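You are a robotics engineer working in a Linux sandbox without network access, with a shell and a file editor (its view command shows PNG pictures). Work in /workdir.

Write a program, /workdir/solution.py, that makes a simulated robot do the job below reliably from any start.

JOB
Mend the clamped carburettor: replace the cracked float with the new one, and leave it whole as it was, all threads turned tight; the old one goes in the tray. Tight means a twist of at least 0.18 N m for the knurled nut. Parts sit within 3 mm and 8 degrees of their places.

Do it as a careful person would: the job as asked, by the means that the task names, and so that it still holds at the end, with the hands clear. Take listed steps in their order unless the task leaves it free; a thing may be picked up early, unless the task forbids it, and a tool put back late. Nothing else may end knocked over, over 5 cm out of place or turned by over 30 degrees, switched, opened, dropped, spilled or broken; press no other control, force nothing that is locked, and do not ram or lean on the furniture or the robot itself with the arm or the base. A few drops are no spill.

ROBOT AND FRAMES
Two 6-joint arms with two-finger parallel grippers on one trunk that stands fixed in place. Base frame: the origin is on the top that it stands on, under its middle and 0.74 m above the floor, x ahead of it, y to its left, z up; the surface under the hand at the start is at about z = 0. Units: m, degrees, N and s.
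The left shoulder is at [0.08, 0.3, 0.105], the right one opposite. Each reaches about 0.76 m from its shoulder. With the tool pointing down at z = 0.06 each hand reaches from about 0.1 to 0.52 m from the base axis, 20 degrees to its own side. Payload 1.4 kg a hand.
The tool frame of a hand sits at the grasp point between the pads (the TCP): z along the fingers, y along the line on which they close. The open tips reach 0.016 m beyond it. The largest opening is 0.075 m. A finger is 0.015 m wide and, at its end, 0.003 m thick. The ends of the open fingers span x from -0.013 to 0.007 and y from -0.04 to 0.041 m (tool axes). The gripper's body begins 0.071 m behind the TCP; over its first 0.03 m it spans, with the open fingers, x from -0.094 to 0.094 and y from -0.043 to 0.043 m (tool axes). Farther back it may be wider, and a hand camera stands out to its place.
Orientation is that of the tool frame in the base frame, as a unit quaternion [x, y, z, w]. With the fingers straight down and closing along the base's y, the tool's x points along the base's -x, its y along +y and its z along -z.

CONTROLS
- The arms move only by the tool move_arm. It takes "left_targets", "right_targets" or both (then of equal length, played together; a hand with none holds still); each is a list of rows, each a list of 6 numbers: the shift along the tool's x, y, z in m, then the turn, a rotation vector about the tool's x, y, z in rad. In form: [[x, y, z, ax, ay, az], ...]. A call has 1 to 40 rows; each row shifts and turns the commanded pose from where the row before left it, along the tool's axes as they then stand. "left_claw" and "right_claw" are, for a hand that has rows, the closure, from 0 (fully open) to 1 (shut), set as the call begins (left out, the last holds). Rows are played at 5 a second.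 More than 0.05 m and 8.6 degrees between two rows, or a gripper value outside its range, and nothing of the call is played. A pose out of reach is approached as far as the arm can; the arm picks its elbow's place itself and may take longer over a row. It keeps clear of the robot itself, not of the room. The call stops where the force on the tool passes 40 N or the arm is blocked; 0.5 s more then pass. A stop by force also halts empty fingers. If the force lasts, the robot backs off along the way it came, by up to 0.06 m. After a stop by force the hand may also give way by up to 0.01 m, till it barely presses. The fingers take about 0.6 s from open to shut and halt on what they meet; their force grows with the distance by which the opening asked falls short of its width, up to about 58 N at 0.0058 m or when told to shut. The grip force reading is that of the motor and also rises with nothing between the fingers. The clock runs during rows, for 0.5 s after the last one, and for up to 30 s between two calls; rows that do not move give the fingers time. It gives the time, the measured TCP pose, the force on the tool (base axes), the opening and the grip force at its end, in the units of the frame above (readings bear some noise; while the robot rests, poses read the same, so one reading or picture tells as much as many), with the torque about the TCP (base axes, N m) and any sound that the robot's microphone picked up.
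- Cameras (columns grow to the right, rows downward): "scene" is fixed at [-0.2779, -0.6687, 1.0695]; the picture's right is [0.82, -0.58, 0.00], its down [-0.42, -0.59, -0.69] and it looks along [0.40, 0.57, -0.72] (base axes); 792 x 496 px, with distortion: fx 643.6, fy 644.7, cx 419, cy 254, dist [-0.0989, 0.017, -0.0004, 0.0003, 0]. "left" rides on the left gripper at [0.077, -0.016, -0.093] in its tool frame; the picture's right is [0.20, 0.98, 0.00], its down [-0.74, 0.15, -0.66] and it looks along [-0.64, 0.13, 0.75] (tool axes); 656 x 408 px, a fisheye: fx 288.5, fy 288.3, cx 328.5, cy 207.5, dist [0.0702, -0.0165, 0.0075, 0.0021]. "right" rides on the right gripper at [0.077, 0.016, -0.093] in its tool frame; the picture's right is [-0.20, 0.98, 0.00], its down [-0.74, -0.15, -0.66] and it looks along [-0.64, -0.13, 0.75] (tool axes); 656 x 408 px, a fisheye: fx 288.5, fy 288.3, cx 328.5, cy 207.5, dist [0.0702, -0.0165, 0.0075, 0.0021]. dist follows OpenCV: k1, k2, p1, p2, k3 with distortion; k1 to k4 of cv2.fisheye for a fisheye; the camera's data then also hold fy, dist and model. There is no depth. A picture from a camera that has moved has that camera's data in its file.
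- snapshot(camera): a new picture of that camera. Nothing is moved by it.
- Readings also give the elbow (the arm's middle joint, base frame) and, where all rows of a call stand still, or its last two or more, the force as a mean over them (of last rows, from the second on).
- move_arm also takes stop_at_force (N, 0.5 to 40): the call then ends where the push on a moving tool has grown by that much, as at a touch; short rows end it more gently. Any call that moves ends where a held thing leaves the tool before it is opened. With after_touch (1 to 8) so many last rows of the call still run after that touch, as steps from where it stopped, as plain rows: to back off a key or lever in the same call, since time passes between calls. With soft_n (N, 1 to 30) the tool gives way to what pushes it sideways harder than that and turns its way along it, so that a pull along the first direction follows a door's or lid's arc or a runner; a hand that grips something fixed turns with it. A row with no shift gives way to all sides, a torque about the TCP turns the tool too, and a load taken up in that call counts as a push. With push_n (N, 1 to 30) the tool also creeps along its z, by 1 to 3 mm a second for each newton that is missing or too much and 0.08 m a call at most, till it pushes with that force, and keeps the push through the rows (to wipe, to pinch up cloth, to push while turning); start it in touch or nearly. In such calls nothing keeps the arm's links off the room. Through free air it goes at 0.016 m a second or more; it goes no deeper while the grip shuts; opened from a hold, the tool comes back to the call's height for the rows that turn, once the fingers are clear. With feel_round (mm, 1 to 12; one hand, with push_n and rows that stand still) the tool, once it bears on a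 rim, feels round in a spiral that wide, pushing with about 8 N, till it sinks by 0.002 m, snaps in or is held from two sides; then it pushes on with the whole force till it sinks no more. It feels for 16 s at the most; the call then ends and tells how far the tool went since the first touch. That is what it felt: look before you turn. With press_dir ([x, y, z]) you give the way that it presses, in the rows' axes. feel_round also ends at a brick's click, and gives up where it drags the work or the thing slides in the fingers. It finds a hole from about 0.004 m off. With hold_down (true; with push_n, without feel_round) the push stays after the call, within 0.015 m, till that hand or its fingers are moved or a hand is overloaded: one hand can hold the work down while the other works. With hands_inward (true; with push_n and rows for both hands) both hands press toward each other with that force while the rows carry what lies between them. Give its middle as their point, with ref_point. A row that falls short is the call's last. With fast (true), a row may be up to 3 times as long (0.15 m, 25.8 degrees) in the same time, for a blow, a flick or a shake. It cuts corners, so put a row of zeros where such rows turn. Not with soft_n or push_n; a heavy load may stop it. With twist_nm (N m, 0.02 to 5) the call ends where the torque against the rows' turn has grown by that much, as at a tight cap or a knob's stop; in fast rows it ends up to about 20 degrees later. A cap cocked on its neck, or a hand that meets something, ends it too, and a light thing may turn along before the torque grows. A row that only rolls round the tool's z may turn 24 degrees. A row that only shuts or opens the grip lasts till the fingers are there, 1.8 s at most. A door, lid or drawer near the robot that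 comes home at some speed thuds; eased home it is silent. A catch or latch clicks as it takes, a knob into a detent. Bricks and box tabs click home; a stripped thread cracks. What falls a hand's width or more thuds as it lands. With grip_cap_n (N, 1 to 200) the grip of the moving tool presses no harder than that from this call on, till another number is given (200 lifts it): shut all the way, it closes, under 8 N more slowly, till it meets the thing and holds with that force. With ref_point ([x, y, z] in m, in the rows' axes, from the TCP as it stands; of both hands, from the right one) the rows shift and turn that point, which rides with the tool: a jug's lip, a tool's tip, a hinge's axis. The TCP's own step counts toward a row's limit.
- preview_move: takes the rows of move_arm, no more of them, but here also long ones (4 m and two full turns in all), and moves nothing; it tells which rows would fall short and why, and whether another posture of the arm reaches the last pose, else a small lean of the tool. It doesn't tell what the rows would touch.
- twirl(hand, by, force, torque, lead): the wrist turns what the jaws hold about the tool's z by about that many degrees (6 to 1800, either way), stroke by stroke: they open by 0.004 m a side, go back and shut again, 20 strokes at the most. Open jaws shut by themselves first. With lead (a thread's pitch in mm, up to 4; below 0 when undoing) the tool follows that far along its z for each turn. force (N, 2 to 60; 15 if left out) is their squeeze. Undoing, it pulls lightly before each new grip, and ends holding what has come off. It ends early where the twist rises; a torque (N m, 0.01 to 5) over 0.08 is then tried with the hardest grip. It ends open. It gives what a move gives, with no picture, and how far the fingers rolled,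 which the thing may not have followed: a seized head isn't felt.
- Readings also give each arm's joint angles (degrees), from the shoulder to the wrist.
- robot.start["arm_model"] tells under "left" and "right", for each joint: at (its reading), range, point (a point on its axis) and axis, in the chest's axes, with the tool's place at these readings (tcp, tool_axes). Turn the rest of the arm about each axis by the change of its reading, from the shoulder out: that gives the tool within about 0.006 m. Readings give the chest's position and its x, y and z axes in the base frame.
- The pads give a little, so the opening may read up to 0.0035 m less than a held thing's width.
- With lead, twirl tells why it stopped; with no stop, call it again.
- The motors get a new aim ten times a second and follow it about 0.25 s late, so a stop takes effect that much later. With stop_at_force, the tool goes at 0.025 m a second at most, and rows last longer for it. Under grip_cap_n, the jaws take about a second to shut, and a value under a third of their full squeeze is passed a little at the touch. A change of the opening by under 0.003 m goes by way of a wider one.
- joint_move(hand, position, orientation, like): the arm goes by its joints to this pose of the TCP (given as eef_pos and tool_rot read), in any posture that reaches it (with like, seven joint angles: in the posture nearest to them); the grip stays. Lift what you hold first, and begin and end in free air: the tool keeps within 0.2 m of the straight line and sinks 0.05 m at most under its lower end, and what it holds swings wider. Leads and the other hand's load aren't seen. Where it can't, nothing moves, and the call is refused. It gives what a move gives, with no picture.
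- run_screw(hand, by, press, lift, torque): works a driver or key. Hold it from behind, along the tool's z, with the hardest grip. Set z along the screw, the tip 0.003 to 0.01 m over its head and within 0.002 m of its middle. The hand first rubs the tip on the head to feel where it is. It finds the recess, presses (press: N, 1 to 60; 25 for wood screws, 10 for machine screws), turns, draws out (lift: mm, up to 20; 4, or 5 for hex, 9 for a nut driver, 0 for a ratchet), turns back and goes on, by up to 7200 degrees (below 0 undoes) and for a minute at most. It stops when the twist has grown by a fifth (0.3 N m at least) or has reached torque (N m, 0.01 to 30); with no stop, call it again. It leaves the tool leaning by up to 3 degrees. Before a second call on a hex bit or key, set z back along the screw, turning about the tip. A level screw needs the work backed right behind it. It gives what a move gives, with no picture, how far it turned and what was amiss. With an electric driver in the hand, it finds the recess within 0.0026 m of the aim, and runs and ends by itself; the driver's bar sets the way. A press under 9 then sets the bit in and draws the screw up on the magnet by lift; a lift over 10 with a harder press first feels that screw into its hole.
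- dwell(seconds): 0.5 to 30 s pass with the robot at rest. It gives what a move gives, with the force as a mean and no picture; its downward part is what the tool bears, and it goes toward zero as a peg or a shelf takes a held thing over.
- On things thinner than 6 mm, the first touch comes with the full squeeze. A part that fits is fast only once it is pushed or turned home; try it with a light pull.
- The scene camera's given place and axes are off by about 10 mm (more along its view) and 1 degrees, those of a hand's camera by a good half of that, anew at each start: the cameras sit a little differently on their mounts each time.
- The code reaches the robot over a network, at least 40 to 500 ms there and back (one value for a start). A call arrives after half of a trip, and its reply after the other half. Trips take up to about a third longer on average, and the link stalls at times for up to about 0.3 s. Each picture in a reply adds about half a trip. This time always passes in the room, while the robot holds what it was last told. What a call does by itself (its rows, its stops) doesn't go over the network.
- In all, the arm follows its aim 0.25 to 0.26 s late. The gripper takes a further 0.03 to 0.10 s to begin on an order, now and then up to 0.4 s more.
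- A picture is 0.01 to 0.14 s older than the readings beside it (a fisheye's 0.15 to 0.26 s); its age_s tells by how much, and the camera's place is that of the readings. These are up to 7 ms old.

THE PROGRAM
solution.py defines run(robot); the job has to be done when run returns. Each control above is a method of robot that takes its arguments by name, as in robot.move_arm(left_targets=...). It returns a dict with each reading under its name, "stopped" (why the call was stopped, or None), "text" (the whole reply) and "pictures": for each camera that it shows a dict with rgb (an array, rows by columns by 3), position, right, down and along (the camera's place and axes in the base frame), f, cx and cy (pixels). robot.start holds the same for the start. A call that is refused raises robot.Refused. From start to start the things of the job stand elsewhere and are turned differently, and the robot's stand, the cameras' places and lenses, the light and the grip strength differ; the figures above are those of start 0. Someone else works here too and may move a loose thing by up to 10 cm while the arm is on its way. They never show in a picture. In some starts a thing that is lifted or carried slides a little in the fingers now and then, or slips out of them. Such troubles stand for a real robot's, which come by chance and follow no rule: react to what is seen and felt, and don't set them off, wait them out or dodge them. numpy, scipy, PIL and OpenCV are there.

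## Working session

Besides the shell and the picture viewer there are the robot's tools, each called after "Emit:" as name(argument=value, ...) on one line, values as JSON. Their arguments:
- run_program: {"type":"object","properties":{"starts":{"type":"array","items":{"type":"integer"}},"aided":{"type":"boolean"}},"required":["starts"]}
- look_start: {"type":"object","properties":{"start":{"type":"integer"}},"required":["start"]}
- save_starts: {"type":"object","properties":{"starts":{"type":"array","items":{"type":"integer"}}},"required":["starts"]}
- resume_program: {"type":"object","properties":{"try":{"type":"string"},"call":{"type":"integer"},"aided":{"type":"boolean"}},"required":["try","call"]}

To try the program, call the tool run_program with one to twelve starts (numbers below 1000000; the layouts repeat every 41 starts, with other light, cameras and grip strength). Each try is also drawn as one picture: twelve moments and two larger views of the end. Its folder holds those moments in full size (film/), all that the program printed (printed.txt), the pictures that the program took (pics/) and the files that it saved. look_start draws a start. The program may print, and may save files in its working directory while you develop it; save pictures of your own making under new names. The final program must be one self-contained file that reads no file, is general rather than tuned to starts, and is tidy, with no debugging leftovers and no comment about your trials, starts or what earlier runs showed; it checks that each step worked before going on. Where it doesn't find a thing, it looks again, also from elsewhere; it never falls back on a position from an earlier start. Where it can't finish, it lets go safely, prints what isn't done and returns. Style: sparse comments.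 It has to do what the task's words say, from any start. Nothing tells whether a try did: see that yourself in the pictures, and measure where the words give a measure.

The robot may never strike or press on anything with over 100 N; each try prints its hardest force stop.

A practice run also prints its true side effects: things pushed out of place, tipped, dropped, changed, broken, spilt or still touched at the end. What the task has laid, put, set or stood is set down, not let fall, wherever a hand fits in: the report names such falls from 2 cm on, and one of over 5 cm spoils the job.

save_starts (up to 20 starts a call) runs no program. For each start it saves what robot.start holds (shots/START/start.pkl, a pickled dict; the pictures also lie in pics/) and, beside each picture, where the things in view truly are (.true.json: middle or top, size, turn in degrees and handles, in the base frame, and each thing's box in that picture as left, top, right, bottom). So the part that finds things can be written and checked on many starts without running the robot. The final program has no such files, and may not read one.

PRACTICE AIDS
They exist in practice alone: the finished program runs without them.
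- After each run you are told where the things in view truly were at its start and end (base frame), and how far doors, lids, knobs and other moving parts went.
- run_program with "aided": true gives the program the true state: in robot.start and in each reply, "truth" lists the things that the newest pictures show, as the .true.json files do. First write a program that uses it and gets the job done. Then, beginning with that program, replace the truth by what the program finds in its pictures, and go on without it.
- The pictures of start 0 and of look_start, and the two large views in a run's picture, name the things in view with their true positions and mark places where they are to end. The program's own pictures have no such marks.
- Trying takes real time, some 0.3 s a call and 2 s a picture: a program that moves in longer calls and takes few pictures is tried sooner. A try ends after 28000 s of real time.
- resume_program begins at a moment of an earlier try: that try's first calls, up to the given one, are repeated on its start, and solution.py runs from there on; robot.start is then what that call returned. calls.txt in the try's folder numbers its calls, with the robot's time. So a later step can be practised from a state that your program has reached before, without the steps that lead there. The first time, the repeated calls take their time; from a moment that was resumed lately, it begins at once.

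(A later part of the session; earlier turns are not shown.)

```bash
cd /workdir; cat src/f_bench.py
```

```text
# ---------------------------------------------------------------- the bench

HIGH = 0.15
# An outline seen from close by lies a little inside the true one, so the part seems farther off than it is.
NEAR_SCALE = 0.993
TURNS = np.radians([0, 30, -30, 60, -60, 90, -90])
# Points on a finger, and on the gripper's body and camera, in the tool frame.
FINGER, WRIST = (np.vstack([np.linspace(a, b, 7) for a, b in lines]) * MM for lines in (
    (((-7, 3, 16), (-75, 18, -65)), ((7, 3, 16), (8, 25, -70))),
    (((-94, 0, -71), (-80, 60, -71)), ((8, 0, -80), (94, 0, -75)), ((94, 30, -75), (94, 30, -115)),
     ((-94, 0, -71), (-120, 0, -190)))))


def hand(opening=OPEN):
    return np.vstack([points for side in (-1, 1) for points in (finger(FINGER, side, opening), finger(WRIST, side, 0))])


class Bench:
    """Where things are known or thought to be, and how to move among them."""

    def __init__(self, robot):
        self.robot = robot
        self.arms = [Arm(robot, side) for side in ('left', 'right')]
        self.parts = self.nut, self.cup, self.old, self.new = make_parts()
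        self.mounted = [self.old, self.cup, self.nut]
        self.carb = self.leaflet = self.tray = None
        self.leaflet_score, self.tray_score, self.scene_error = 0.25, 0.4, np.zeros(2)
        self.sighted = set()
        self.taken = []

    def gaps(self, P, ignore=()):
        """Least distance of some points from each of the things that stand about."""
        drums = [((0, 0), 0.06, 0.12)]
        for arm in self.arms:
            drums += [(arm.chain.base + (0, side), 0.06, 0.01) for side in (-0.06, 0.06)]
            drums.append((arm.chain.base, 0.068, 0.13) if arm in ignore else (arm.chain.base, 0.1, 0.5))
        drums += [(p.place, p.radius, p.height) for p in self.parts if p.place is not None and p not in ignore]
        if self.tray is not None and 'tray' not in ignore:
            drums.append((self.tray[:2, 3], 0.07, 0.024))
        if self.carb is not None and 'carburettor' not in ignore:
            drums += [(self.carb[:2, 3], radius, top) for radius, top in ((0.075, 0.012), (0.05, 0.07), (0.028, 0.115))]
        gaps = [np.maximum(np.linalg.norm(P[:, :2] - xy, axis=1) - radius, P[:, 2] - top).min()
                for xy, radius, top in drums]
        if self.leaflet is not None:
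            x, y, z = apply(inv(self.leaflet), P).T
            gaps.append(np.max([np.abs(x) - 0.21, (z - 0.008) / 2 - y * 0.866, -y, y - 0.19, z - 0.265], 0).min() - 0.012)
        return np.array(gaps)

    def headroom(self, arm, T):
        return self.gaps(apply(T, hand()), [arm, 'carburettor']).min()

    def in_tray(self, xy):
        return self.tray is not None and (np.abs(apply(inv(self.tray), [*xy, 0])[:2]) < [0.042, 0.032]).all()

    def on_carb(self, xy):
        return dist(xy, self.carb[:3, 3]) < 0.03

    def strain(self, arm, poses, part=None):
        """How much speaks against some tool poses at one place; under 4 is good."""
        xy, yaw = poses[0][:2, 3], heading(poses[0])
        ignore = [arm, part] + ['tray'] * int(self.in_tray(xy)) + ['carburettor'] * self.on_carb(xy)
        gaps = np.min([self.gaps(apply(T, hand(part.opening if part else OPEN)), ignore) for T in poses], 0)
        snags = sum(dist(xy, T[:3, 3]) < 0.03 and abs(wrap(heading(T) - yaw)) < 20 * DEG for T in arm.snags)
        turn = abs(wrap(yaw - arm.chain.bearing(xy)))
        return turn / 2 + arm.lean(poses[-1]) / DEG + np.maximum(0.02 - gaps, 0).sum() / 0.006 + 4 * snags

    def stance(self, arm, xy, part=None):
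        """Strain and heading of the best way for this arm to work at a place from straight above."""
        heights = (0.085, 0.138) if self.on_carb(xy) else (0.02, 0.055)
        return min((self.strain(arm, [down(xy, z, yaw) for z in heights], part), yaw)
                   for yaw in arm.chain.bearing(xy) + TURNS)

    def withdraw(self, arms):
        for arm in arms:
            if np.linalg.norm((arm.tool - self.home(arm))[:3, 3]) > 0.03:
                self.swing(arm, self.home(arm))

    def travel(self, arm, goal):
        self.withdraw(other for other in self.arms if other is not arm)
        self.swing(arm, goal)

    def swing(self, arm, goal):
        """Rise, swing round the arm's base over everything but the leaflet, and come down."""
        if arm.astray:
            arm.glide(shifted(arm.tool, UP * max(0, min(0.03, HIGH - arm.tool[2, 3]))), free=False)
            arm.resume()
        chain, start, z = arm.chain, arm.tool, max(HIGH, goal[2, 3])
        ends = np.array([(dist(T[:3, 3], chain.base), chain.bearing(T[:3, 3]),
                          wrap(heading(T) - chain.bearing(T[:3, 3]))) for T in (start, goal)])
        if dist(start[:3, 3], goal[:3, 3]) < 0.025 and abs(ends[1, 2] - ends[0, 2]) < 10 * DEG:
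            z = max(start[2, 3], goal[2, 3])
        options = []
        for tuck in (0.6, 0.32, 0.28, 0.24, 0.2, 0.16):
            knots = [ends[0], *np.minimum(ends, [tuck, np.inf, np.inf]), ends[1]]
            polar = [ends[0]]
            for a, b in zip(knots, knots[1:]):
                rows = np.abs(b - a) / [0.03, 5.5 * DEG, 7 * DEG]
                polar += list(np.linspace(a, b, int(np.ceil(max(rows[0], rows[1] + rows[2]))) + 1)[1:])
            path = [down(chain.base + r * np.array([np.cos(b), np.sin(b)]), z, b + turn) for r, b, turn in polar]
            room = np.array([self.headroom(arm, T) for T in path])
            options.append((min(room.min() - min(room[0], room[-1], 0.025), -0.002) + tuck / 100, path))
        path = max(options, key=lambda option: option[0])[1]
        arm.follow(join([start, path[0]], 0.02) + path[1:] + join([path[-1], goal], 0.02))

    def home(self, arm):
        out = np.sign(arm.chain.base[1]) * 40 * DEG
        return down(arm.chain.base + 0.16 * np.array([np.cos(out), np.sin(out)]), HIGH, out)

    def overview(self, picture):
        """Note the leaflet, the tray and the carburettor's likely places in a picture of the scene camera."""
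        view = View(picture)
        view.T[:2, 3] += self.scene_error
        (score, T), = sweep(view, LEAFLET_PATTERN, grid((0.33, 0.15), (0.13, 0.3), 0.01),
                            np.arange(-126, -53, 4) * DEG, 1)
        dbg('leaflet', score, T[:2, 3], heading(T) / DEG)
        if score > self.leaflet_score:
            self.leaflet, self.leaflet_score = T, min(score, 0.6)
        self.cover_leaflet(view)
        plates = sweep(view, PLATE_PATTERN, grid(*BENCH, 0.008), np.arange(0, 180, 15) * DEG)
        (score, T), = sweep(view, TRAY_PATTERN, grid(*BENCH, 0.012), np.arange(0, 180, 20) * DEG, 1)
        dbg('tray', score, T[:2, 3], 'plates', [(round(s, 2), T[:2, 3]) for s, T in plates])
        if score > self.tray_score:
            self.tray, self.tray_score = T, score
        return view, plates

    def fresh_overview(self):
        self.withdraw(self.arms)
        return self.overview(self.robot.snapshot(camera='scene')['pictures']['scene'])

    def cover_leaflet(self, view):
        if self.leaflet is not None:
            view.cover(view.hidden, inv(view.T) @ self.leaflet @ pose(None, [0, 0.015, 0]), LEAFLET, 0)
        return view

    def cover_fixtures(self, view, plate=True):
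        solids = [lathe((28, 0), (28, 66)), BODY, lathe((9, 66), (9, 108))]
        solids += [part.solid + UP * part.seat for part in self.mounted] + [box(116, 96, 0, 8)] * plate
        for solid in solids:
            view.cover(view.hidden, inv(view.T) @ self.carb, solid, 0)
        return self.cover_leaflet(view)

    def vantage(self, arm, xy, back=0.03):
        """A pose from which the hand's camera has a good view round a place."""
        bearing = arm.chain.bearing(xy)
        reach = np.clip(dist(xy, arm.chain.base) - back, 0.15, 0.32)
        for r in np.arange(reach, 0.149, -0.02):
            T = down(arm.chain.base + r * np.array([np.cos(bearing), np.sin(bearing)]), HIGH, bearing)
            if self.headroom(arm, T) > 0.02:
                break
        return T

    def nearest(self, xy):
        return min(self.arms, key=lambda arm: dist(xy, arm.chain.base))

    def lookouts(self, hints):
        """Bring a hand to one place after another to look from: over the hints first, then all over the bench."""
        posts = [(self.nearest(xy), xy, 0.03) for xy in hints]
        posts += [(arm, arm.chain.base + radius * pointing(-np.sign(arm.chain.base[1]) * bearing * DEG)[:2], 0)
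                  for radius, bearings in ((0.16, (-20, 25, 70)), (0.27, (-20, 25, 70)), (0.2, (-65, 100)))
                  for arm in self.arms for bearing in bearings]
        for arm, xy, back in posts:
            try:
                self.travel(arm, self.vantage(arm, xy, back))
            except Blocked:
                continue
            yield arm

    def fit_carb(self, view, guess, search=12):
        model, spread = carburettor_model(self.mounted), [0.01] * 3 + [3 * DEG] * 3
        first = Fit(view, model, inv(view.T) @ guess, spread, search)
        if first.count < 80 or first.shares[-1] < 0.4:
            return None
        # The plate alone leaves the tilt uncertain, and the top may then settle on wrong edges.
        fits = [Fit(view, model, nudge(first.T, np.radians([0, 0, 0, a, b, 0])), spread, reaches=(4, 3, 2, 2))
                for a, b in ((0, 0), (2, 0), (-2, 0), (0, 2), (0, -2))]
        fit = max([first] + fits, key=lambda fit: fit.count and fit.support + np.mean(fit.shares))
        dbg('carb fit', len(self.mounted), round(fit.support, 2), np.array(fit.shares), fit.count)
        return fit if fit.support > 0.45 and fit.shares[-1] > 0.65 else None

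    def seek_carb(self, view, centre, half):
        for score, T in sweep(view, PLATE_PATTERN, grid(centre, half, 0.006), np.arange(0, 180, 7.5) * DEG, 2):
            dbg('plate', score, T[:2, 3], heading(T) / DEG)
            for guess in (T, T @ upright((0, 0), 0, np.pi / 2)) if score > 0.35 else ():
                fit = self.fit_carb(view, guess, 20)
                if fit:
                    return fit

    def find_carb(self, plates):
        """Look for the carburettor, and place it where, seen from above, it asks for the least joint offsets."""
        for arm in self.lookouts(likeliest(plates, 0.45)):
            fit = self.seek_carb(self.cover_leaflet(arm.look()), arm.tool[:2, 3], 0.16)
            if fit and dist(arm.tool[:3, 3], (fit.view.T @ fit.T)[:3, 3]) > 0.065:
                self.travel(arm, self.vantage(arm, (fit.view.T @ fit.T)[:2, 3]))
                fit = self.seek_carb(self.cover_leaflet(arm.look()), arm.tool[:2, 3], 0.16)
            if fit:
                break
        else:
            raise GiveUp('the carburettor is nowhere to be seen')

        def offsets(x):
            return arm.offsets_for(upright(x[:2], 0, x[2]) @ inv(fit.T) @ inv(arm.camera))

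        seen = fit.view.T @ fit.T
        x = least_squares(offsets, [*seen[:2, 3], heading(seen)], diff_step=1e-3, max_nfev=8).x
        self.carb, arm.offsets, self.sighted = upright(x[:2], 0, x[2]), offsets(x), {arm.side}
        dbg('carb', x[:2], x[2] / DEG, arm.offsets / DEG)

    def survey(self):
        """Find the carburettor, correct the scene camera by it, and find the other things."""
        pictures = [self.robot.start['pictures']['scene']]
        plates = self.overview(pictures[0])[1]
        self.withdraw(self.arms)
        pictures.append(self.robot.snapshot(camera='scene')['pictures']['scene'])
        plates += self.overview(pictures[1])[1]
        self.find_carb(plates)
        for xy in likeliest(plates, 0.6)[:1]:
            if dist(xy, self.carb[:3, 3]) < 0.06:
                self.scene_error += self.carb[:2, 3] - xy
        self.leaflet_score, self.tray_score = 0.25, 0.4
        self.seek(self.new, [self.overview(picture)[0] for picture in pictures])

    def sight(self, arm):
        """Look at the carburettor, and correct the arm's offsets by it."""
        view, known = arm.look(), arm.side in self.sighted
        if arm.load:
            self.check_grip(arm, view)
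        fit = known and self.fit_carb(view, self.carb) or self.seek_carb(view, self.carb[:2, 3], 0.12)
        if not fit:
            self.find_carb(self.fresh_overview()[1])
            raise Setback('the carburettor was not where it had been')
        T = min((rolled(fit.T, turn) for turn in (0, np.pi)),
                key=lambda T: abs(wrap(heading(view.T @ T) - heading(self.carb))))
        seen, before = view.T @ T, arm.tool
        shift = dist(apply(seen, UP * STUD_TOP), self.carb[:2, 3]) + 0.1 * abs(wrap(heading(seen) - heading(self.carb)))
        moved = shift > (0.025 if known else 0.075)
        if moved:
            self.carb = upright(apply(seen, UP * STUD_TOP), 0, heading(seen))
        arm.offsets = arm.offsets_for(self.carb @ inv(T) @ inv(arm.camera))
        self.sighted.add(arm.side)
        view.T = arm.tool @ arm.camera
        dbg('sight', arm.side, 'moved', (arm.tool - before)[:3, 3] * 1000, 'offsets', arm.offsets / DEG)
        dbg_held(self, arm)
        if moved:
            raise Setback('the carburettor has been moved')
        return view

    def gauge(self, view, part):
        """Measure how far a part stands over its seat; False if it is not seen on the carburettor."""
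        seat = inv(view.T) @ shifted(self.carb, UP * part.seat)
        spread = [part.play, part.play, 2 * MM, 0.1 * DEG, 0.1 * DEG, 1e-4]
        fit = best(Fit(view, part.silhouette, seat @ pose(None, UP * lift * MM), spread, reaches=(3, 2, 2))
                   for lift in (0, 2, 4, 6, 8))
        dbg('gauge', part.name, fit.support, fit.count, (inv(seat) @ fit.T)[:3, 3] * 1000, part.merit(fit))
        if fit.support > 0.5:
            part.lift = (inv(seat) @ fit.T)[2, 3]
        return fit.support > 0.5

    def check_grip(self, arm, view):
        """Measure how the load sits in the fingers, where it may have slid, and mask it in the view."""
        part, spread = arm.load, [4 * MM, 0.5 * MM, 4 * MM, 0.3 * DEG, DEG, 1e-4]
        fits = [Fit(view, part.model, inv(arm.camera) @ shifted(arm.grip, UP * slide * MM), spread, 9)
                for slide in (0, 6, 12, 18)]
        fit = fits[0] if fits[0].support > best(fits).support - 0.1 else best(fits)
        dbg('grip', part.name, np.array([f.support for f in fits]), (arm.camera @ fit.T)[:3, 3] * 1000, difference(arm.grip, arm.camera @ fit.T) * 1000)
        if fit.support > 0.35:
            arm.grip = arm.camera @ farther(fit.T, NEAR_SCALE)
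        view.cover(view.hidden, inv(arm.camera) @ arm.grip, part.solid, 3)

    def spot(self, view, part, around, half):
        """True pose of a loose part near a place, or None."""
        others = [p for p in self.parts if p is not part and p.place is not None and not p.fallen
                  and abs(p.finish[0] - part.finish[0]) < 10]
        found = [(0.58 if part.fallen else 0.5, None)]
        for score, centre in part.candidates(view, grid(around, half, 0.002)):
            if any(dist(centre, p.place) < p.radius + part.radius / 2 for p in others):
                continue
            score -= 0.4 * sum(dist(centre, xy) < 0.02 for xy in part.duds)
            for fit in part.fits(view, centre):
                T = view.T @ fit.T
                dbg('spot', part.name, round(score, 2), np.array(fit.shares), fit.count, part.centre(T) * 1000, T[:3, 2], part.merit(fit))
                if abs(apply(T, part.solid)[:, 2].min()) < 0.025:
                    found.append((part.merit(fit) + 0.3 * (score - 0.8) - 0.05 * (abs(T[2, 2]) < 0.5), T))
        T = max(found, key=lambda f: f[0])[1]
        return part.posed(part.centre(T), part.top(view, T)) if T is not None and part.fallen else T

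    def perched(self, view, part):
        """True pose of a part that has fallen on top of the carburettor, or None."""
        xy, found = self.carb[:2, 3], [(0.62, None)]
        starts = [T for _, T in sweep(view, part.pattern, grid(xy, 0.024, 0.002), count=1, floor=part.seat + 3 * MM)]
        for fit in part.loose_fits(view, [part.centre(T) for T in starts + [upright(xy, part.seat + 3 * MM)]]):
            T = view.T @ fit.T
            dbg('perched', part.name, np.array(fit.shares), fit.count, (part.centre(T) - [*xy, 0]) * 1000, T[:3, 2], part.merit(fit))
            if self.on_carb(part.centre(T)) and -0.012 < apply(T, part.solid)[:, 2].min() - part.seat < 0.028:
                found.append((part.merit(fit), T))
        T = max(found, key=lambda f: f[0])[1]
        return T if T is None else part.posed(part.centre(T), part.top(view, T))

    def scan(self, arm, part, around, half):
        view, found = arm.look(), None
        if part.fallen and dist(arm.tool[:3, 3], self.carb[:3, 3]) < 0.06 and arm.tool[2, 3] > 0.11:
            found = self.perched(view, part)
        if found is None:
            found = self.spot(self.cover_fixtures(view, not part.fallen) if half > 0.05 else view, part, around, half)
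        return found

    def seek(self, part, scenes=()):
        """Find a part that is not where it was, or whose place is not yet known."""
        hints, part.place = [] if part.place is None else [part.place], None
        likely = [found for scene in scenes or self.fresh_overview()[:1]
                  for found in sweep(self.cover_fixtures(scene), part.pattern, grid(*BENCH, 0.003), count=2)]
        dbg('hints', [(round(s, 2), T[:2, 3]) for s, T in likely])
        for arm in self.lookouts(likeliest(likely, 0.55) + hints):
            found = self.scan(arm, part, arm.tool[:2, 3], 0.18)
            if found is not None:
                part.place = part.centre(found)[:2]
                return
        raise GiveUp(f'the {part.name} is nowhere to be seen')

    def find_tray(self, arm):
        """Look for the tray from where the hand is; the view if it shows."""
        view = self.cover_fixtures(arm.look())
        if arm.load:
            self.check_grip(arm, view)
        (score, T), = sweep(view, TRAY_PATTERN, grid(arm.tool[:2, 3], 0.15, 0.006), np.arange(0, 180, 9) * DEG, 1)
        spread = [0.02, 0.02, 0.01, DEG, DEG, 10 * DEG]
        guesses = [T @ upright((0, 0), z, turn) for z in (0, -0.008, 0.008) for turn in (0, np.pi / 2)]
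        guesses += [] if self.tray is None else [self.tray]
        fit = best(Fit(view, tray_model, inv(view.T) @ guess, spread, 18, (8, 6, 4, 3, 2)) for guess in guesses)
        found = view.T @ fit.T
        dbg('tray', score, fit.support, fit.count, found[:3, 3] * 1000)
        if score > 0.35 and fit.support > 0.45:
            self.tray, self.tray_score = upright(found[:2, 3], found[2, 3], heading(found)), 1
            return view

    def seek_tray(self):
        self.tray, self.tray_score = None, 0.4
        self.fresh_overview()
        for arm in self.lookouts([] if self.tray is None else [self.tray[:2, 3]]):
            if self.find_tray(arm):
                return
        raise GiveUp('the tray is nowhere to be seen')

    def bare(self, view, xy, radius):
        """Whether the bench shows no sharp edges round a place."""
        spots = grid(xy, radius, 2 * MM)
        spots = spots[np.linalg.norm(spots - xy, axis=1) < radius]
        uv = view.pixels(inv(view.T), np.c_[spots, np.zeros(len(spots))])
        uv = uv[view.shows(uv)]
        return not len(uv) or np.percentile(view.roughness(uv), 97) < 30

    def free_spot(self, part, arms, tilts=(0,)):
        """A clear place on the bench, near the carburettor, where these arms can work with the hand so tilted."""
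        spots = grid((0.2, 0), (0.1, 0.44), 0.02)
        reach = np.array([np.linalg.norm(spots - arm.chain.base, axis=1) for arm in arms])
        room = np.array([self.gaps(np.array([[*xy, 0.0]]), [part, *arms]).min() for xy in spots]) - part.radius
        cost = np.linalg.norm(spots - self.carb[:2, 3], axis=1) / 0.1 + np.maximum(0.06 - room, 0) / 0.01
        cost += (np.maximum(reach - 0.34, 0) + np.maximum(0.17 - reach, 0)).sum(0) / 0.03
        cost += np.maximum(spots[:, 0] - 0.26, 0) / 0.04
        for xy in self.taken:
            cost += 10 * (np.linalg.norm(spots - xy, axis=1) < 0.05)

        def strain(arm, xy):
            if not any(tilts):
                return self.stance(arm, xy, part)[0]
            return max(self.strain(arm, [down(xy, 0.02, arm.chain.bearing(xy) + turn, tilt)], part)
                       for turn in TURNS[-2:] for tilt in tilts)

        ranked = cost.argsort()[:60 if any(tilts) else 8]
        return spots[min(ranked, key=lambda i: cost[i] + sum(strain(arm, spots[i]) for arm in arms))]
```

```bash
cd /workdir; cat src/g_job.py src/h_job.py
```

```text
# ---------------------------------------------------------------- handling

SQUEEZE = 20
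TILT = 38 * DEG
SQUARE = 12 * DEG


def quarters(pitch):
    """By how many quarter turns a load of this pitch is off upright once a tilting hand has laid it down."""
    return np.sign(pitch) * np.ceil(max(abs(pitch) - TILT - 24 * DEG, 0) / (np.pi / 2))


def grasp_pose(part, where, yaw, tilt):
    """Tool pose with the pads well over the middle of a part, and the fingertips clear of its floor."""
    T = down((0, 0), 0, yaw, tilt)
    T = backed(shifted(T, part.centre(where)), 5 * MM)
    floor = apply(where, part.solid)[:, 2].min()
    lowest = max(floor + 3 * MM, GASKET + 7 * MM if floor > GASKET / 2 else -1)
    return shifted(T, UP * max(0, lowest - apply(T, TIP_CORNERS)[:, 2].min()))


def clear_of(part, where, goal, gap):
    """A grasp pose drawn back till the fingertips are a gap away from the part."""
    return backed(goal, TIP + gap - apply(inv(goal) @ where, part.solid)[:, 2].min())


class Handler(Bench):
    """Taking parts up and setting them down."""

    def holding(self, arm, xy, z, yaw):
        """Tool pose that holds the load upright, with its underside at a place."""
        return upright(xy, z, yaw) @ inv(arm.grip)

    def resting(self, arm, xy, floor, yaw):
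        """Tool pose that lays the load on a floor, as near to upright as the hand can tilt it."""
        T = down((0, 0), 0, yaw, np.clip(arm.pitch - quarters(arm.pitch) * np.pi / 2, -TILT, TILT))
        lowest = apply(T, np.vstack([apply(arm.grip, arm.load.solid), TIP_CORNERS]))[:, 2].min()
        return shifted(T, [*(xy - arm.load.centre(T @ arm.grip)[:2]), floor - lowest])

    def carb_stance(self, arm):
        return self.stance(arm, self.carb[:2, 3])

    def carb_arms(self):
        """The arms that can work on the carburettor, the better one first."""
        ranked = sorted(self.arms, key=lambda a: self.carb_stance(a)[0] + 3 * dist(self.carb[:3, 3], a.chain.base))
        return ranked[:1] + [arm for arm in ranked[1:] if self.carb_stance(arm)[0] < 1.5]

    def table_arms(self, xy, part=None, slack=0):
        """The arms that can work at a place on the bench, the better one first."""
        strains = {arm: self.stance(arm, xy, part)[0] for arm in self.arms}
        ranked = sorted(self.arms, key=lambda arm: strains[arm] + 10 * dist(xy, arm.chain.base))
        return [arm for arm in ranked if strains[arm] <= max(1.5, strains[ranked[0]]) + slack]

    def inspect(self, arm, part, yaw):
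        """Look from above at the part on top of the carburettor; if it is not there, it has fallen."""
        xy = self.carb[:2, 3]
        for turn in (0, -np.sign(wrap(yaw - arm.chain.bearing(xy)) or 1) * 40 * DEG):
            self.travel(arm, down(xy, HIGH, yaw + turn))
            if self.gauge(self.sight(arm), part):
                return self.travel(arm, down(xy, HIGH, yaw)) if turn else None
        self.mounted.pop().lose(xy)
        raise Setback(f'the {part.name} is not seen on the carburettor')

    def grasp(self, arm, part, where, goal):
        """Come down over a part that lies at a true pose, and close on it."""
        above, near = clear_of(part, where, goal, 4 * MM), backed(goal, 8 * MM)
        arm.follow(line(arm.tool, above, 0.012) + line(above, near, 6 * MM), opening=part.opening)
        dbg('near', part.name, 'miss', (arm.tool - near)[:3, 3] * 1000)
        arm.follow(line(near, shifted(goal, 0.5 * np.clip((near - arm.tool)[:3, 3], -5 * MM, 5 * MM)), 4 * MM))
        dbg('grasp', part.name, 'miss', (arm.tool - goal)[:3, 3] * 1000, arm.force)
        if arm.tool[2, 3] - goal[2, 3] > 10 * MM or not arm.shut(part, SQUEEZE):
            arm.snags.append(goal)
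            arm.release()
            arm.glide(backed(above, 0.015), 0.012, free=False)
            raise Setback(f'the fingers missed the {part.name}')
        arm.hold(part, where)

    def take_off(self, arm, part):
        yaw = self.carb_stance(arm)[1]
        self.inspect(arm, part, yaw)
        xy = self.carb[:2, 3]
        where = upright(xy, part.seat + part.lift)
        self.grasp(arm, part, where, grasp_pose(part, where, yaw, 0))
        self.mounted.pop()
        arm.glide(self.holding(arm, xy, STUD_TOP + 0.014, yaw), 5 * MM)
        self.sight(arm)

    def plan_grasp(self, arm, part, where):
        """The best grasp across a part's round side; a part laid down here is taken so that it can be tipped up."""
        axis, options = where[:3, 2], []
        yaws = arm.chain.bearing(part.place) + TURNS
        if abs(axis[2]) < 0.95:
            yaws = np.arctan2(axis[1], axis[0]) + np.array([0, np.pi])
        for yaw in yaws:
            for tilt in (0, -20 * DEG, 20 * DEG, -TILT, TILT):
                goal, pitch = grasp_pose(part, where, yaw, tilt), wrap(leaning(axis, yaw) + tilt)
                regrasps = abs(quarters(pitch)) + (abs(pitch) > SQUARE)
                cost = self.strain(arm, [goal, backed(goal, 0.04)], part) + abs(tilt) / TILT + 5 * regrasps
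                cost += 6 * (abs(tilt) == TILT and part.axis is None)
                options.append((cost + 0.5 * (abs(wrap(yaw - heading(arm.tool))) > 10 * DEG), goal))
        goal = min(options, key=lambda option: option[0])[1]
        if self.strain(arm, [goal], part) > 14:
            raise GiveUp(f'the {part.name} lies where no hand can get at it')
        return goal

    def pick(self, arm, part):
        if arm.side not in self.sighted:
            self.travel(arm, self.vantage(arm, self.carb[:2, 3]))
            self.sight(arm)
        self.travel(arm, self.vantage(arm, part.place, 0))
        where = self.scan(arm, part, part.place, 0.13)
        if where is None:
            self.seek(part)
            raise Setback(f'the {part.name} was not where it had been')
        part.place = part.centre(where)[:2]
        if arm not in self.table_arms(part.place, part, 3):
            raise Setback(f'the {part.name} is out of the {arm.side} hand\'s reach')
        goal = self.plan_grasp(arm, part, where)
        for _ in range(3):
            dbg('plan', part.name, heading(goal) / DEG, leaning(-goal[:3, 2], heading(goal)) / -DEG, where[:3, 2])
            self.travel(arm, clear_of(part, where, goal, 0.025))
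            where = self.scan(arm, part, part.place, 0.03)
            if where is None:
                part.duds.append(part.place)
                raise Setback(f'the {part.name} has been moved')
            part.place, before = part.centre(where)[:2], goal
            goal = self.plan_grasp(arm, part, where)
            if np.linalg.norm(difference(before, goal)[3:]) < 18 * DEG:
                self.grasp(arm, part, where, goal)
                part.fallen = where[2, 2] < 0.95 or abs(arm.pitch) > SQUARE
                if self.on_carb(goal[:3, 3]):
                    arm.glide(shifted(arm.tool, UP * max(HIGH - arm.tool[2, 3], 0.01)), 5 * MM)
                return
        raise Setback(f'it is not clear how the {part.name} lies')

    def lower(self, arm, goal):
        """Lower the load till it stands; False if something holds it up well above the goal."""
        poses = line(arm.tool, shifted(goal, UP * 0.012), 0.015)
        for depth in (-9 * MM, -16 * MM, -23 * MM):
            arm.follow(poses + line(poses[-1] if poses else arm.tool, shifted(goal, UP * depth), 3 * MM), free=False)
            height, poses = arm.tool[2, 3] - goal[2, 3], []
            dbg('lower', depth, 'height', height * 1000, arm.force)
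            if height - depth > (3 * MM if arm.force[2] > 3 else 7 * MM):
                break
        short = arm.short
        arm.relax()
        return height < 0.015 and not short

    def park(self, arm, arms):
        """Set the load down on the bench within reach of these arms, or where there is room to tip it up."""
        part, tipped = arm.load, abs(arm.pitch) > SQUARE
        for _ in range(4):
            if tipped:
                xy = self.free_spot(part, [arm], (-TILT, TILT))
                yaw = arm.chain.bearing(xy) + np.pi / 2 * (1 if wrap(heading(arm.tool) - arm.chain.bearing(xy)) > 0 else -1)
                zones = [(xy + offset * pointing(yaw)[:2], 0.04) for offset in (0, -0.1, 0.1)]
            else:
                xy = self.free_spot(part, arms)
                yaw, zones = self.stance(arm, xy, part)[1], [(xy, part.radius + 0.018)]
            dbg('park', part.name, xy, yaw / DEG, 'pitch', arm.pitch / DEG)
            self.travel(arm, down(xy, HIGH, arm.chain.bearing(xy) if tipped else yaw))
            view = self.cover_fixtures(arm.look())
            self.check_grip(arm, view)
            if all(self.bare(view, *zone) for zone in zones):
                break
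            self.taken.append(xy)
        goal = self.resting(arm, xy, 0, yaw)
        if tipped:
            self.travel(arm, shifted(goal, UP * 0.06))
        if not self.lower(arm, goal):
            self.taken.append(xy)
            raise Setback(f'something lies where the {part.name} was to stand')
        part.place, part.axis = part.centre(arm.carried)[:2], pointing(yaw, quarters(arm.pitch) * np.pi / 2)
        arm.release()
        if tipped:
            arm.glide(backed(arm.tool, 0.045), 0.01, free=False)

    def obtain(self, part, arms):
        """Get a part square into the hand of one of these arms, by way of the bench if need be."""
        for _ in range(14):
            arm = next((arm for arm in self.arms if arm.load is part), None)
            if arm in arms and not part.fallen:
                return arm
            if arm:
                self.park(arm, [arm, arms[0]])
                continue
            if part.place is None and part not in self.mounted:
                self.seek(part)
            able = self.carb_arms() if part in self.mounted else self.table_arms(part.place, part)
            arm = next((arm for arm in able if arm in arms), able[0])
            (self.take_off if part in self.mounted else self.pick)(arm, part)
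        raise GiveUp(f'the {part.name} cannot be got hold of')

    def align(self, arm, z, yaw):
        """Bring the load over the stud from a little higher up; gives the point that was aimed at."""
        xy = self.carb[:2, 3]
        aim = xy.copy()
        for again in (True, True, False):
            high = self.holding(arm, aim, z + 8 * MM, yaw)
            arm.follow(line(arm.tool, high, 4 * MM) + line(high, self.holding(arm, aim, z, yaw), 2.7 * MM))
            miss = arm.carried[:2, 3] - xy
            dbg('align', miss * 1000, (arm.carried[2, 3] - z) * 1000)
            if np.linalg.norm(miss) < 1.1 * MM or not again:
                return aim
            aim -= 0.4 * miss

    def circle(self, arm, z, yaw):
        """Feel for the hole in a spiral, bearing lightly on the stud."""
        turns = np.linspace(0, 1, 25)[1:]
        ring = (1 + 3.5 * turns) * MM * np.exp(6j * np.pi * turns)
        points = self.carb[:2, 3] + np.r_[np.c_[ring.real, ring.imag], np.zeros((2, 2))]
        arm.follow([self.holding(arm, xy, z, yaw) for xy in points], free=False)

    def put_on(self, part, entry):
        """Slide a part down over the stud; entry is its height where its hole meets the stud's top."""
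        arm = self.obtain(part, self.carb_arms())
        xy, yaw = self.carb[:2, 3], self.carb_stance(arm)[1]
        self.travel(arm, self.holding(arm, xy, STUD_TOP + 0.014, yaw))
        self.sight(arm)
        if entry < STUD_TOP - 0.01:
            arm.glide(self.holding(arm, xy, entry + 0.02, yaw))
            self.sight(arm)
        aim = self.align(arm, entry + 5 * MM, yaw)
        arm.glide(self.holding(arm, aim, entry - 9 * MM, yaw), 2.5 * MM, free=False)
        dbg('entry', (arm.carried[:3, 3] - [*xy, 0]) * 1000, arm.force)
        if arm.carried[2, 3] > entry - 4.5 * MM:
            self.circle(arm, entry - 9 * MM, yaw)
            dbg('circled', (arm.carried[:3, 3] - [*xy, 0]) * 1000, arm.force)
        if arm.carried[2, 3] < entry - 4.5 * MM:
            arm.glide(self.holding(arm, xy, part.seat - 6 * MM, yaw), 4 * MM, free=False)
        dbg('seat', (arm.carried[:3, 3] - [*xy, 0]) * 1000, arm.force)
        if arm.carried[2, 3] > part.seat + 4 * MM:
            raise Setback(f'the {part.name} does not go down over the stud')
        arm.relax()
        arm.release()
        part.lift = 0.0
        self.mounted.append(part)


# ---------------------------------------------------------------- the job

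HARD = 45
STROKE = 200 * DEG
ADVANCE = 1 * MM * STROKE / (2 * np.pi)
THREAD = 6 * MM
NUT_GAP = 0.043
NUT_GRIP = 0.121
TWIST = 0.34


class Job(Handler):

    def __init__(self, robot):
        super().__init__(robot)
        self.idle_twists, self.false_starts = [0.06], 0

    def reach_nut(self, arm, turn):
        """Measure the nut's height, and bring the open fingers round it."""
        yaw = arm.chain.bearing(self.carb[:2, 3]) + turn
        self.inspect(arm, self.nut, yaw)
        arm.glide(down(self.carb[:2, 3], NUT_GRIP + MM, yaw), 4 * MM, opening=NUT_GAP)

    def pinch_nut(self, arm, squeeze):
        if not arm.shut(self.nut, squeeze):
            raise Setback('the fingers missed the nut')

    def strokes(self, arm, way, squeezes, **options):
        """Turn the nut (way +1 screws it on); after each stroke, yields whether it went all the way."""
        nut = self.nut
        for squeeze in squeezes:
            self.pinch_nut(arm, squeeze)
            sag = np.clip(NUT_GRIP - arm.tool[2, 3], -3 * MM, 3 * MM)
            start = shifted(arm.command, UP * 0.6 * sag)
            whole = arm.roll(way * STROKE, **options)
            dbg('stroke', way, 'lift', nut.lift * 1000, 'sag', sag * 1000, arm.force, arm.torque, (arm.tool - self.carb)[:2, 3] * 1000)
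            if arm.width < 2 * nut.radius - 6 * MM:
                raise Setback('the nut has left the fingers')
            nut.lift = np.clip(nut.lift - way * ADVANCE, 0, THREAD)
            yield whole
            back = [rolled(start, way * STROKE * share) for share in (1, 1, 1, 0.5, 0, 0)]
            if arm.astray or not arm.play(back, opening=NUT_GAP):
                raise Setback('the hand was held up at the nut')

    def comes_up(self, arm):
        """Pull lightly on the nut, and tell whether it follows."""
        z = arm.tool[2, 3]
        arm.glide(shifted(arm.tool, UP * 0.011), 3 * MM, free=False)
        dbg('pull', (arm.tool[2, 3] - z) * 1000, arm.force)
        return arm.tool[2, 3] - z > 3 * MM and arm.force[2] > -5

    def free_nut(self, arm):
        nut = self.nut
        self.reach_nut(arm, -STROKE / 2)
        for whole in self.strokes(arm, -1, [HARD] + [30] * 14):
            depth = arm.tool[2, 3] - nut.seat - nut.lift
            if whole and nut.lift > THREAD - 1.3 * ADVANCE and self.comes_up(arm):
                break
        else:
            raise Setback('the nut has not come off')
        arm.hold(self.mounted.pop(), arm.tool @ down((0, 0), depth, 0))
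        arm.glide(shifted(arm.tool, UP * 0.012), 4 * MM)
        self.sight(arm)

    def start_nut(self, arm):
        """Set the nut on the stud and give it its first turn."""
        xy, nut = self.carb[:2, 3], self.nut
        yaw = arm.chain.bearing(xy) + STROKE / 2
        self.travel(arm, self.holding(arm, xy, STUD_TOP + 0.02, yaw))
        self.sight(arm)
        aim = self.align(arm, STUD_TOP + 5 * MM, yaw)
        arm.glide(self.holding(arm, aim, STUD_TOP - 6 * MM, yaw), 2.5 * MM, free=False)
        dbg('nut down', (arm.carried[:3, 3] - [*xy, 0]) * 1000, arm.force)
        arm.play([rolled(arm.command, STROKE * k / 20) for k in range(1, 21)], twist_nm=0.2)
        if self.comes_up(arm):
            self.false_starts += 1
            if self.false_starts % 2 == 0:
                nut.fallen = True
            raise Setback('the thread did not catch')
        arm.relax()
        arm.release()
        nut.lift = THREAD - ADVANCE
        self.mounted.append(nut)

    def run_down(self, arm):
        """Screw the nut on with a light grip, which slips before the thread can come to harm."""
        count = int(np.ceil(self.nut.lift / ADVANCE)) + 1
        for done, whole in enumerate(self.strokes(arm, 1, [SQUEEZE] * count, twist_nm=0.16), 1):
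            if not whole or done == count:
                return arm.release()
            if self.nut.lift > MM:
                self.idle_twists.append(arm.torque[2])

    def tighten(self, arm):
        """Turn on in small steps till three readings running show the twist, over what a free nut takes."""
        self.pinch_nut(arm, HARD)
        idle, turned, readings = max(np.median(self.idle_twists), 0.04), 0, []
        while len(readings) < 3:
            twist = arm.torque[2] - idle
            dbg('tighten', turned / DEG, twist, idle, (arm.chain.solve(arm.command, arm.q, limited=False) - arm.q)[5] / DEG)
            readings = readings + [twist] if np.mean(readings + [twist]) > TWIST else []
            step = 0 if readings else np.clip((TWIST - twist) / 0.03, 2, 6) * DEG
            turned += step
            if turned > 100 * DEG or not arm.roll(step):
                raise Setback('the nut has not come tight')
        arm.release()
        print(f'The nut took a twist of {np.mean(readings):.2f} N m.')

    def unscrew(self):
        arm = self.carb_arms()[0]
        if self.nut in self.mounted:
            self.free_nut(arm)
        self.park(self.obtain(self.nut, [arm]), [arm])

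    def lift_cup(self):
        arms = self.carb_arms()[:1]
        self.park(self.obtain(self.cup, arms), arms)

    def scrapped(self, arm):
        """Look whether the cracked float lies in the tray."""
        view = self.find_tray(arm)
        found = view and self.spot(view, self.old, self.tray[:2, 3], 0.045)
        return found is not None and self.in_tray(self.old.centre(found)[:2])

    def scrap(self):
        if self.tray is None:
            self.seek_tray()
        if self.old.place is not None and self.in_tray(self.old.place):
            arm = self.table_arms(self.tray[:2, 3], self.old)[0]
            self.travel(arm, self.vantage(arm, self.tray[:2, 3]))
            if self.scrapped(arm):
                return
        arm = self.obtain(self.old, self.table_arms(self.tray[:2, 3], self.old))
        for z in (0.13, 0.085, 0.085):
            xy = self.tray[:2, 3]
            if arm not in self.table_arms(xy, self.old, 3):
                raise Setback(f'the tray is out of the {arm.side} hand\'s reach')
            yaw = self.stance(arm, xy, self.old)[1]
            self.travel(arm, down(xy, z, yaw))
            if not self.find_tray(arm):
                self.seek_tray()
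                raise Setback('the tray was not where it had been')
            if z < 0.1 and dist(xy, self.tray[:3, 3]) < 0.02:
                break
        if not self.lower(arm, self.resting(arm, self.tray[:2, 3], self.tray[2, 3] + TRAY_FLOOR, yaw)):
            raise Setback('the float does not go into the tray')
        arm.release()
        self.old.place = arm.tool[:2, 3]
        arm.glide(down(xy, 0.11, yaw), 0.015)
        if not self.scrapped(arm):
            raise Setback('the cracked float is not seen in the tray')

    def fit(self, part, entry):
        if part not in self.mounted or part.lift > 3 * MM:
            self.put_on(part, entry)
        arm = self.nearest_hand()
        self.inspect(arm, part, self.carb_stance(arm)[1])
        if part.lift > 3 * MM:
            raise Setback(f'the {part.name} does not sit on its seat')

    def nearest_hand(self):
        return min(self.carb_arms(), key=lambda arm: dist(self.carb[:3, 3], arm.tool[:3, 3]))

    def fit_float(self):
        self.fit(self.new, STUD_TOP)

    def fit_cup(self):
        self.fit(self.cup, STUD_TOP - 0.0325)

    def screw_on(self):
        nut = self.nut
        if nut not in self.mounted:
            self.start_nut(self.obtain(nut, self.carb_arms()))
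        arm = self.nearest_hand()
        self.reach_nut(arm, STROKE / 2)
        before = nut.lift
        self.run_down(arm)
        self.reach_nut(arm, 40 * DEG)
        if nut.lift > 1.5 * MM:
            if nut.lift > before - ADVANCE:
                self.free_nut(arm)
            raise Setback('the nut has not run down')
        self.tighten(arm)

    def check(self):
        """Look once more at the carburettor, and take the hands away."""
        arm = self.nearest_hand()
        self.travel(arm, down(self.carb[:2, 3], HIGH, self.carb_stance(arm)[1]))
        view = self.sight(arm)
        if not all(self.gauge(view, part) and part.lift < 2.5 * MM for part in (self.cup, self.nut)):
            self.travel(arm, self.vantage(arm, self.carb[:2, 3]))
            self.sight(arm)
            raise Setback('the cup or the nut does not look seated')
        self.withdraw(self.arms)

    def take_stock(self):
        """Open the fingers where they are shut on no load. What slipped out near the carburettor may lie on it."""
        for arm in self.arms:
            part, arm.dropped = arm.dropped, None
            if part and dist(part.place, self.carb[:3, 3]) < 0.1:
                part.lose(self.carb[:3, 3])
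            if arm.closed and not arm.load:
                arm.release()

    def abandon(self):
        """Set down what is held, and take the hands away."""
        for arm in self.arms:
            if arm.load:
                self.park(arm, [arm])
        self.withdraw(self.arms)


STEPS = [('find the carburettor', Job.survey), ('unscrew the nut', Job.unscrew), ('lift off the cup', Job.lift_cup),
         ('put the cracked float in the tray', Job.scrap), ('fit the new float', Job.fit_float),
         ('fit the cup', Job.fit_cup), ('screw the nut tight', Job.screw_on), ('check the work', Job.check)]


def attempt(job, step):
    for _ in range(14):
        try:
            job.take_stock()
            return step(job)
        except (Setback, job.robot.Refused) as setback:
            print(f'Trying again: {setback}.')
    raise GiveUp('too many tries went wrong')


def run(robot):
    job = Job(robot)
    for done, (_, step) in enumerate(STEPS):
        try:
            attempt(job, step)
        except GiveUp as reason:
            print(f'Stopped: {reason}. Not done: ' + '; '.join(name for name, _ in STEPS[done:]) + '.')
            with suppress(GiveUp):
                attempt(job, Job.abandon)
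            return
    print('Done.')
```

```bash
cd /workdir; cat dev/harness.py dev/build.sh dev/final.sh dev/sum.sh dev/ed.py dev/t27.py dev/t24.py dev/t13.py; ls runs | tail -30
```

```text
"""Development wrapper: logging, checkpoints."""
import sys, pickle, glob, os, time, traceback
sys.path.insert(0,'/workdir/dev')
import numpy as np
np.set_printoptions(precision=2,suppress=True,linewidth=170)
import built as B
KNOWN=('time_s','left_','right_','left joints','right joints','taken','stops so far','chest','stopped','text','pictures','truth')
class Proxy:
    slips=[]; near=9
    def __init__(s,robot,n=0):
        s.robot,s.start,s.Refused,s.n,s.t,s.truth,s.log=robot,robot.start,robot.Refused,n,robot.start.get('time_s',0),robot.start.get('truth'),[]
    def __getattr__(s,name):
        f=getattr(s.robot,name)
        def call(**kw):
            arm=s.slips and name=='move_arm' and [a for a in s.job.arms if a.load and a.side+'_targets' in kw and B.dist(a.tool[:3,3],s.job.carb[:3,3])<s.near]
            if arm:
                arm=arm[0]; key=arm.side+'_targets'; rows=kw[key]; k=s.slips[0]; m=len(rows) if s.near>1 else min(len(rows),12); s.slips[0]-=m
                if k<m:
                    slips,s.slips=s.slips[1:],[]
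                    if k: call(**{**kw,key:rows[:k]})
                    call(**{key:rows[k:k+3],arm.side+'_claw':1-(arm.width+.012)/.075})
                    r=call(**{key:[[0]*6],arm.side+'_claw':1}); s.slips=slips
                    B.dbg('#### INJECT',arm.load.name,np.array(r[arm.side+'_eef_pos'])*1000,'carb',s.job.carb[:2,3]*1000,'width',r[arm.side+'_width'])
                    return dict(r,stopped='injected')
            r=f(**kw); s.n+=1; s.t=r.get('time_s',s.t)
            if r.get('pictures'):
                s.picture=list(r['pictures'].values())[0]; s.truth=r.get('truth')
                if kw.get('camera')=='scene': s.log.append(dict(kind='scene',n=s.n,picture=s.picture,truth=s.truth))
            s.reply=r
            odd={k:v for k,v in r.items() if not k.startswith(KNOWN)}
            if odd or r.get('stopped'): B.dbg('REPLY',name,r.get('stopped'),odd,'widths',r.get('left_width'),r.get('right_width'))
            return r
        return call
def setup(proxy,state):
    out=open('dbg.txt','w',buffering=1)
    def dbg(*a): print('[%d %.0f]'%(proxy.n,proxy.t),*[round(float(x),3) if isinstance(x,(float,np.floating)) else x for x in a],file=out)
    def say(*a): dbg('>>>',*a); print('[%d]'%proxy.n,*a)
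    B.print=say
    def dbg_view(arm,view):
        job=state['job']; fr=sys._getframe(2)
        proxy.log.append(dict(kind='hand',n=proxy.n,caller=fr.f_code.co_name,caller2=fr.f_back.f_code.co_name,picture=proxy.picture,truth=proxy.truth,side=arm.side,tool=arm.tool,camera=arm.camera,width=arm.width,q=arm.q,offsets=arm.offsets,
            load=arm.load and arm.load.name,grip=arm.grip,carb=job.carb,leaflet=job.leaflet,mounted=[p.name for p in job.mounted],part=getattr(fr.f_locals.get('part'),'name',None),duds={p.name:list(p.duds) for p in job.parts},around=fr.f_locals.get('around'),half=fr.f_locals.get('half'),fallen={p.name:(p.fallen,p.axis) for p in job.parts},tray=job.tray,places={p.name:p.place for p in job.parts}))
        if proxy.truth: dbg('  truth',' '.join('%s%s%s'%(t['name'].split()[0][:5],np.round(np.array(t['centre'][:2]+t['foot_top_z'][:1])*1000).astype(int).tolist(),'T%d'%t['tilt'] if t['tilt']>1 else '') for t in proxy.truth if t['name'] in ('knurled nut','float cup','cracked float','new float','tray')))
    def dbg_follow(arm,Q,led,ok):
        state.setdefault('follows',[]).append(dict(n=proxy.n,side=arm.side,Q=np.array(Q),led=np.array(led),q=arm.q,ok=ok,force=arm.force,load=arm.load and arm.load.name))
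    def dbg_held(job,arm):
        tr={t['name']:t for t in proxy.truth or []}
        t=arm.load and tr.get({'nut':'knurled nut','cup':'float cup'}.get(arm.load.name,arm.load.name))
        if t and 'clamped carburettor' in tr:
            want=np.r_[np.array(t['centre'][:2])-tr['clamped carburettor']['centre'][:2],t['foot_top_z'][0]]
            err=B.apply(arm.carried,B.UP*arm.load.height/2)-B.UP*arm.load.height/2-job.carb[:3,3]-want
            dbg('  HELD ERR',arm.load.name,'tool axes',err@arm.tool[:3,:3]*1000)
    B.dbg,B.dbg_view,B.dbg_follow,B.dbg_held=dbg,dbg_view,dbg_follow,dbg_held
def save(job,proxy,k):
    job.robot=None
    for a in job.arms: a.robot=None
    pickle.dump((job,proxy.n,k),open(f'ck{k}.pkl','wb'))
    job.robot=proxy
    for a in job.arms: a.robot=proxy
    B.dbg('== checkpoint',k)
def run(robot,ck=None,extra=None,stop=99,inject=0,seed=0,gap=330,near=9,skip=()):
    state={}; proxy=Proxy(robot); setup(proxy,state); t0=time.time()
    try:
        if ck:
            job,proxy.n,first=pickle.load(open(glob.glob(f'/workdir/runs/{ck[0]}*/ck{ck[1]}.pkl')[0],'rb')); job.robot=proxy; job.__dict__.setdefault('leaflet_score',.6)
            for a in job.arms: a.robot=proxy; a.__dict__.setdefault('dropped',None)
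            for p,f in zip(job.parts,B.make_parts()): f.place=p.place; f.lift=getattr(p,'lift',0.); f.fallen=getattr(p,'fallen',False); f.axis=getattr(p,'axis',None); f.duds=getattr(p,'duds',[]); p.__dict__.update(f.__dict__)
        else: job,first=B.Job(proxy),0
        state['job']=proxy.job=job
        proxy.near=near
        if inject and not any(s in os.getcwd() for s in skip): proxy.slips=list(np.random.default_rng(seed+int(robot.start['pictures']['scene']['rgb'].sum())).integers(5,gap,inject))
        for k in range(first,min(stop,len(B.STEPS))):
            B.dbg('=====',B.STEPS[k][0],'real %.0f'%(time.time()-t0)); B.attempt(job,B.STEPS[k][1]); save(job,proxy,k+1)
        if extra: extra(job,proxy)
        B.print('FINISHED')
    except (B.GiveUp,B.Setback) as e: B.print('GAVE UP',e)
    except Exception: B.print(traceback.format_exc())
    finally:
        for e in proxy.log: e['picture']=dict(e['picture'],rgb=B.cv2.imencode('.png',np.ascontiguousarray(e['picture']['rgb']))[1])
        pickle.dump(proxy.log,open('log.pkl','wb')); pickle.dump(state.get('follows'),open('follows.pkl','wb')); print('real',time.time()-t0,'robot',proxy.t)
#!/bin/bash
# build.sh 'args of harness.run' : development solution.py
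cd /workdir; cat src/[a-z]_*.py > dev/built.py
printf 'import sys\nsys.path.insert(0, "/workdir/dev")\nimport harness\n%s\ndef run(robot):\n    harness.run(robot%s)\n' "$2" "$1" > solution.py
python -c "import ast;ast.parse(open('dev/built.py').read())"
#!/bin/bash
# clean self-contained solution.py
cd /workdir; cat src/[a-z]_*.py | grep -v -E '^\s*dbg(_view|_follow|_held)?\(' > solution.py
python -c "import ast;ast.parse(open('solution.py').read())"; grep -n dbg solution.py; python -m pyflakes solution.py 2>&1 | head -20; wc solution.py
#!/bin/bash
# sum.sh run_start [from call] [lines]
grep -E '>>>|INJECT|plan|truth|REPLY|gauge|grasp|shut|park|lower|pull|entry|seat|circled|nut down' /workdir/runs/$1/dbg.txt | awk -v n=${2:-0} '{c=substr($1,2)+0} c>=n' | sed 's/tray\[[^]]*\]//; s/; the commanded pose is now the measured one//' | awk '/truth/{k=$0; sub(/^[^]]*\]/,"",k); if(k==last) next; last=k} {print}' | head -${3:-40} | cut -c1-170
def sub(f,a,b):
    f='/workdir/src/'+f; s=open(f).read(); assert s.count(a)==1,(f,s.count(a),a); open(f,'w').write(s.replace(a,b))
def cut(f,a,b,new):
    "replace from marker a up to (not including) marker b"
    f='/workdir/src/'+f; s=open(f).read(); assert s.count(a)==1,(f,s.count(a),a); i=s.index(a); j=s.index(b,i+1) if b else len(s); open(f,'w').write(s[:i]+new+s[j:])
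from core import *
import core,re,sys,glob
NAME={'nut':'knurled nut','cup':'float cup'}
st=pickle.load(open(glob.glob('/workdir/shots/*/start.pkl')[0],'rb')); C={s:Chain(st,s) for s in('left','right')}
for f in sorted(sum([glob.glob(f'/workdir/runs/{r}*/dbg.txt') for r in sys.argv[1:]],[])):
    lines=open(f).read().split('\n'); run=f.split('/')[-2]; L=None
    for i,l in enumerate(lines):
        m=re.match(r'\[(\d+) (\d+)\] REPLY move_arm stopped in row (\d+) \((\w+) hand\): the held thing left',l)
        if not m: continue
        n,t,row,side=int(m[1]),int(m[2]),int(m[3]),m[4]
        p=re.search(r'the (.*) slipped',' '.join(lines[i:i+3]))
        if not p: continue
        p=p[1]; L=L or pickle.load(open(f.replace('dbg.txt','log.pkl'),'rb'))
        sh=[x for x in lines[:i] if ' shut ' in x][-1]; ts=int(sh.split()[1][:-1])
        gr=[re.search(r'grip .*?\] \[([^\]]*)\]',x)[1] for x in lines[lines.index(sh):i] if '] grip ' in x]
        def tr(e): return [x for x in e['truth'] or [] if x['name']==NAME.get(p,p)]
        a=[tr(e)[0] for e in L if e['n']<n and tr(e)][-1]; b=[tr(e)[0] for e in L if e['n']>n and tr(e)]
        print(run,n,p,'row',row,'t since shut',t-ts,'grips',[np.array(g.split(),float).round().tolist() for g in gr],'last',np.round(np.array(a['centre'])*1000),'->',b and (np.round(np.array(b[0]['centre'])*1000),b[0]['tilt']))
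from core import *
import sys
# replay spot on logged pictures: t24.py run:call[:part] ...
class B_(Bench):
    def __init__(s): pass
def bench(e):
    b=B_(); b.parts=make_parts(); P={p.name:p for p in b.parts}; b.carb,b.leaflet,b.tray=e['carb'],e['leaflet'],e.get('tray'); b.mounted=[P[n] for n in e['mounted']]
    for n,p in P.items(): p.place=e.get('places',{}).get(n); p.fallen,p.axis=e.get('fallen',{}).get(n,(False,None)); p.duds=e.get('duds',{}).get(n,[])
    return b,P
NAME={'nut':'knurled nut','cup':'float cup'}
def replay(e):
    b,P=bench(e); part=P[e['part']]; v=view_of(e)
    class A: tool=e['tool']; look=lambda:v
    T=b.scan(A,part,e['around'] if e.get('around') is not None else part.place,e.get('half') or .03)
    t=[t for t in e['truth'] or [] if t['name']==NAME.get(part.name,part.name)]
    return v,part,T,t and t[0]
if __name__=='__main__':
    ims=[]
    for a in sys.argv[1:]:
        run,n=a.split(':'); e=[e for e in load(run) if e['run']==run and e['n']==int(n)][0]
        v,part,T,t=replay(e); print(a,part.name,T is not None and (part.centre(T)*1000,T[:3,2]),t)
        items=[] if T is None else [(np.vstack([v.pixels(inv(v.T)@T,m[0]) for m in part.model(v,inv(v.T)@T)]),(0,0,255))]
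        im=draw(v,items,1); cv2.putText(im,a,(5,20),0,.6,(0,0,255),2); ims.append(im)
    while len(ims)%2: ims.append(ims[0]*0)
    cv2.imwrite('/tmp/m.png',np.vstack([np.hstack(ims[i:i+2]) for i in range(0,len(ims),2)]))
from core import *
import sys
# t13.py run:call ... -> montage of raw pictures
ims=[]
for a in sys.argv[1:]:
    run,n=a.split(':'); L=[e for e in load(run+'*' if False else run) if e['run'].endswith(run.split('_')[1]) and e['n']==int(n)]
    v=view_of(L[0]); im=draw(v,[],1); im=cv2.resize(im,(656,408)); cv2.putText(im,a,(5,20),0,.6,(0,0,255),2); ims.append(im)
while len(ims)%2: ims.append(ims[0]*0)
cv2.imwrite('/tmp/m.png',np.vstack([np.hstack(ims[i:i+2]) for i in range(0,len(ims),2)]))
019_start60
019_start61
020_start61
021_start6
021_start61
022_start61
023_start41
023_start42
023_start43
023_start44
023_start45
023_start46
024_start43
024_start47
024_start48
024_start49
024_start50
024_start51
025_start10
025_start35
025_start43
025_start52
025_start53
025_start54
025_start55
025_start56
025_start57
025_start58
025_start59
025_start62
```

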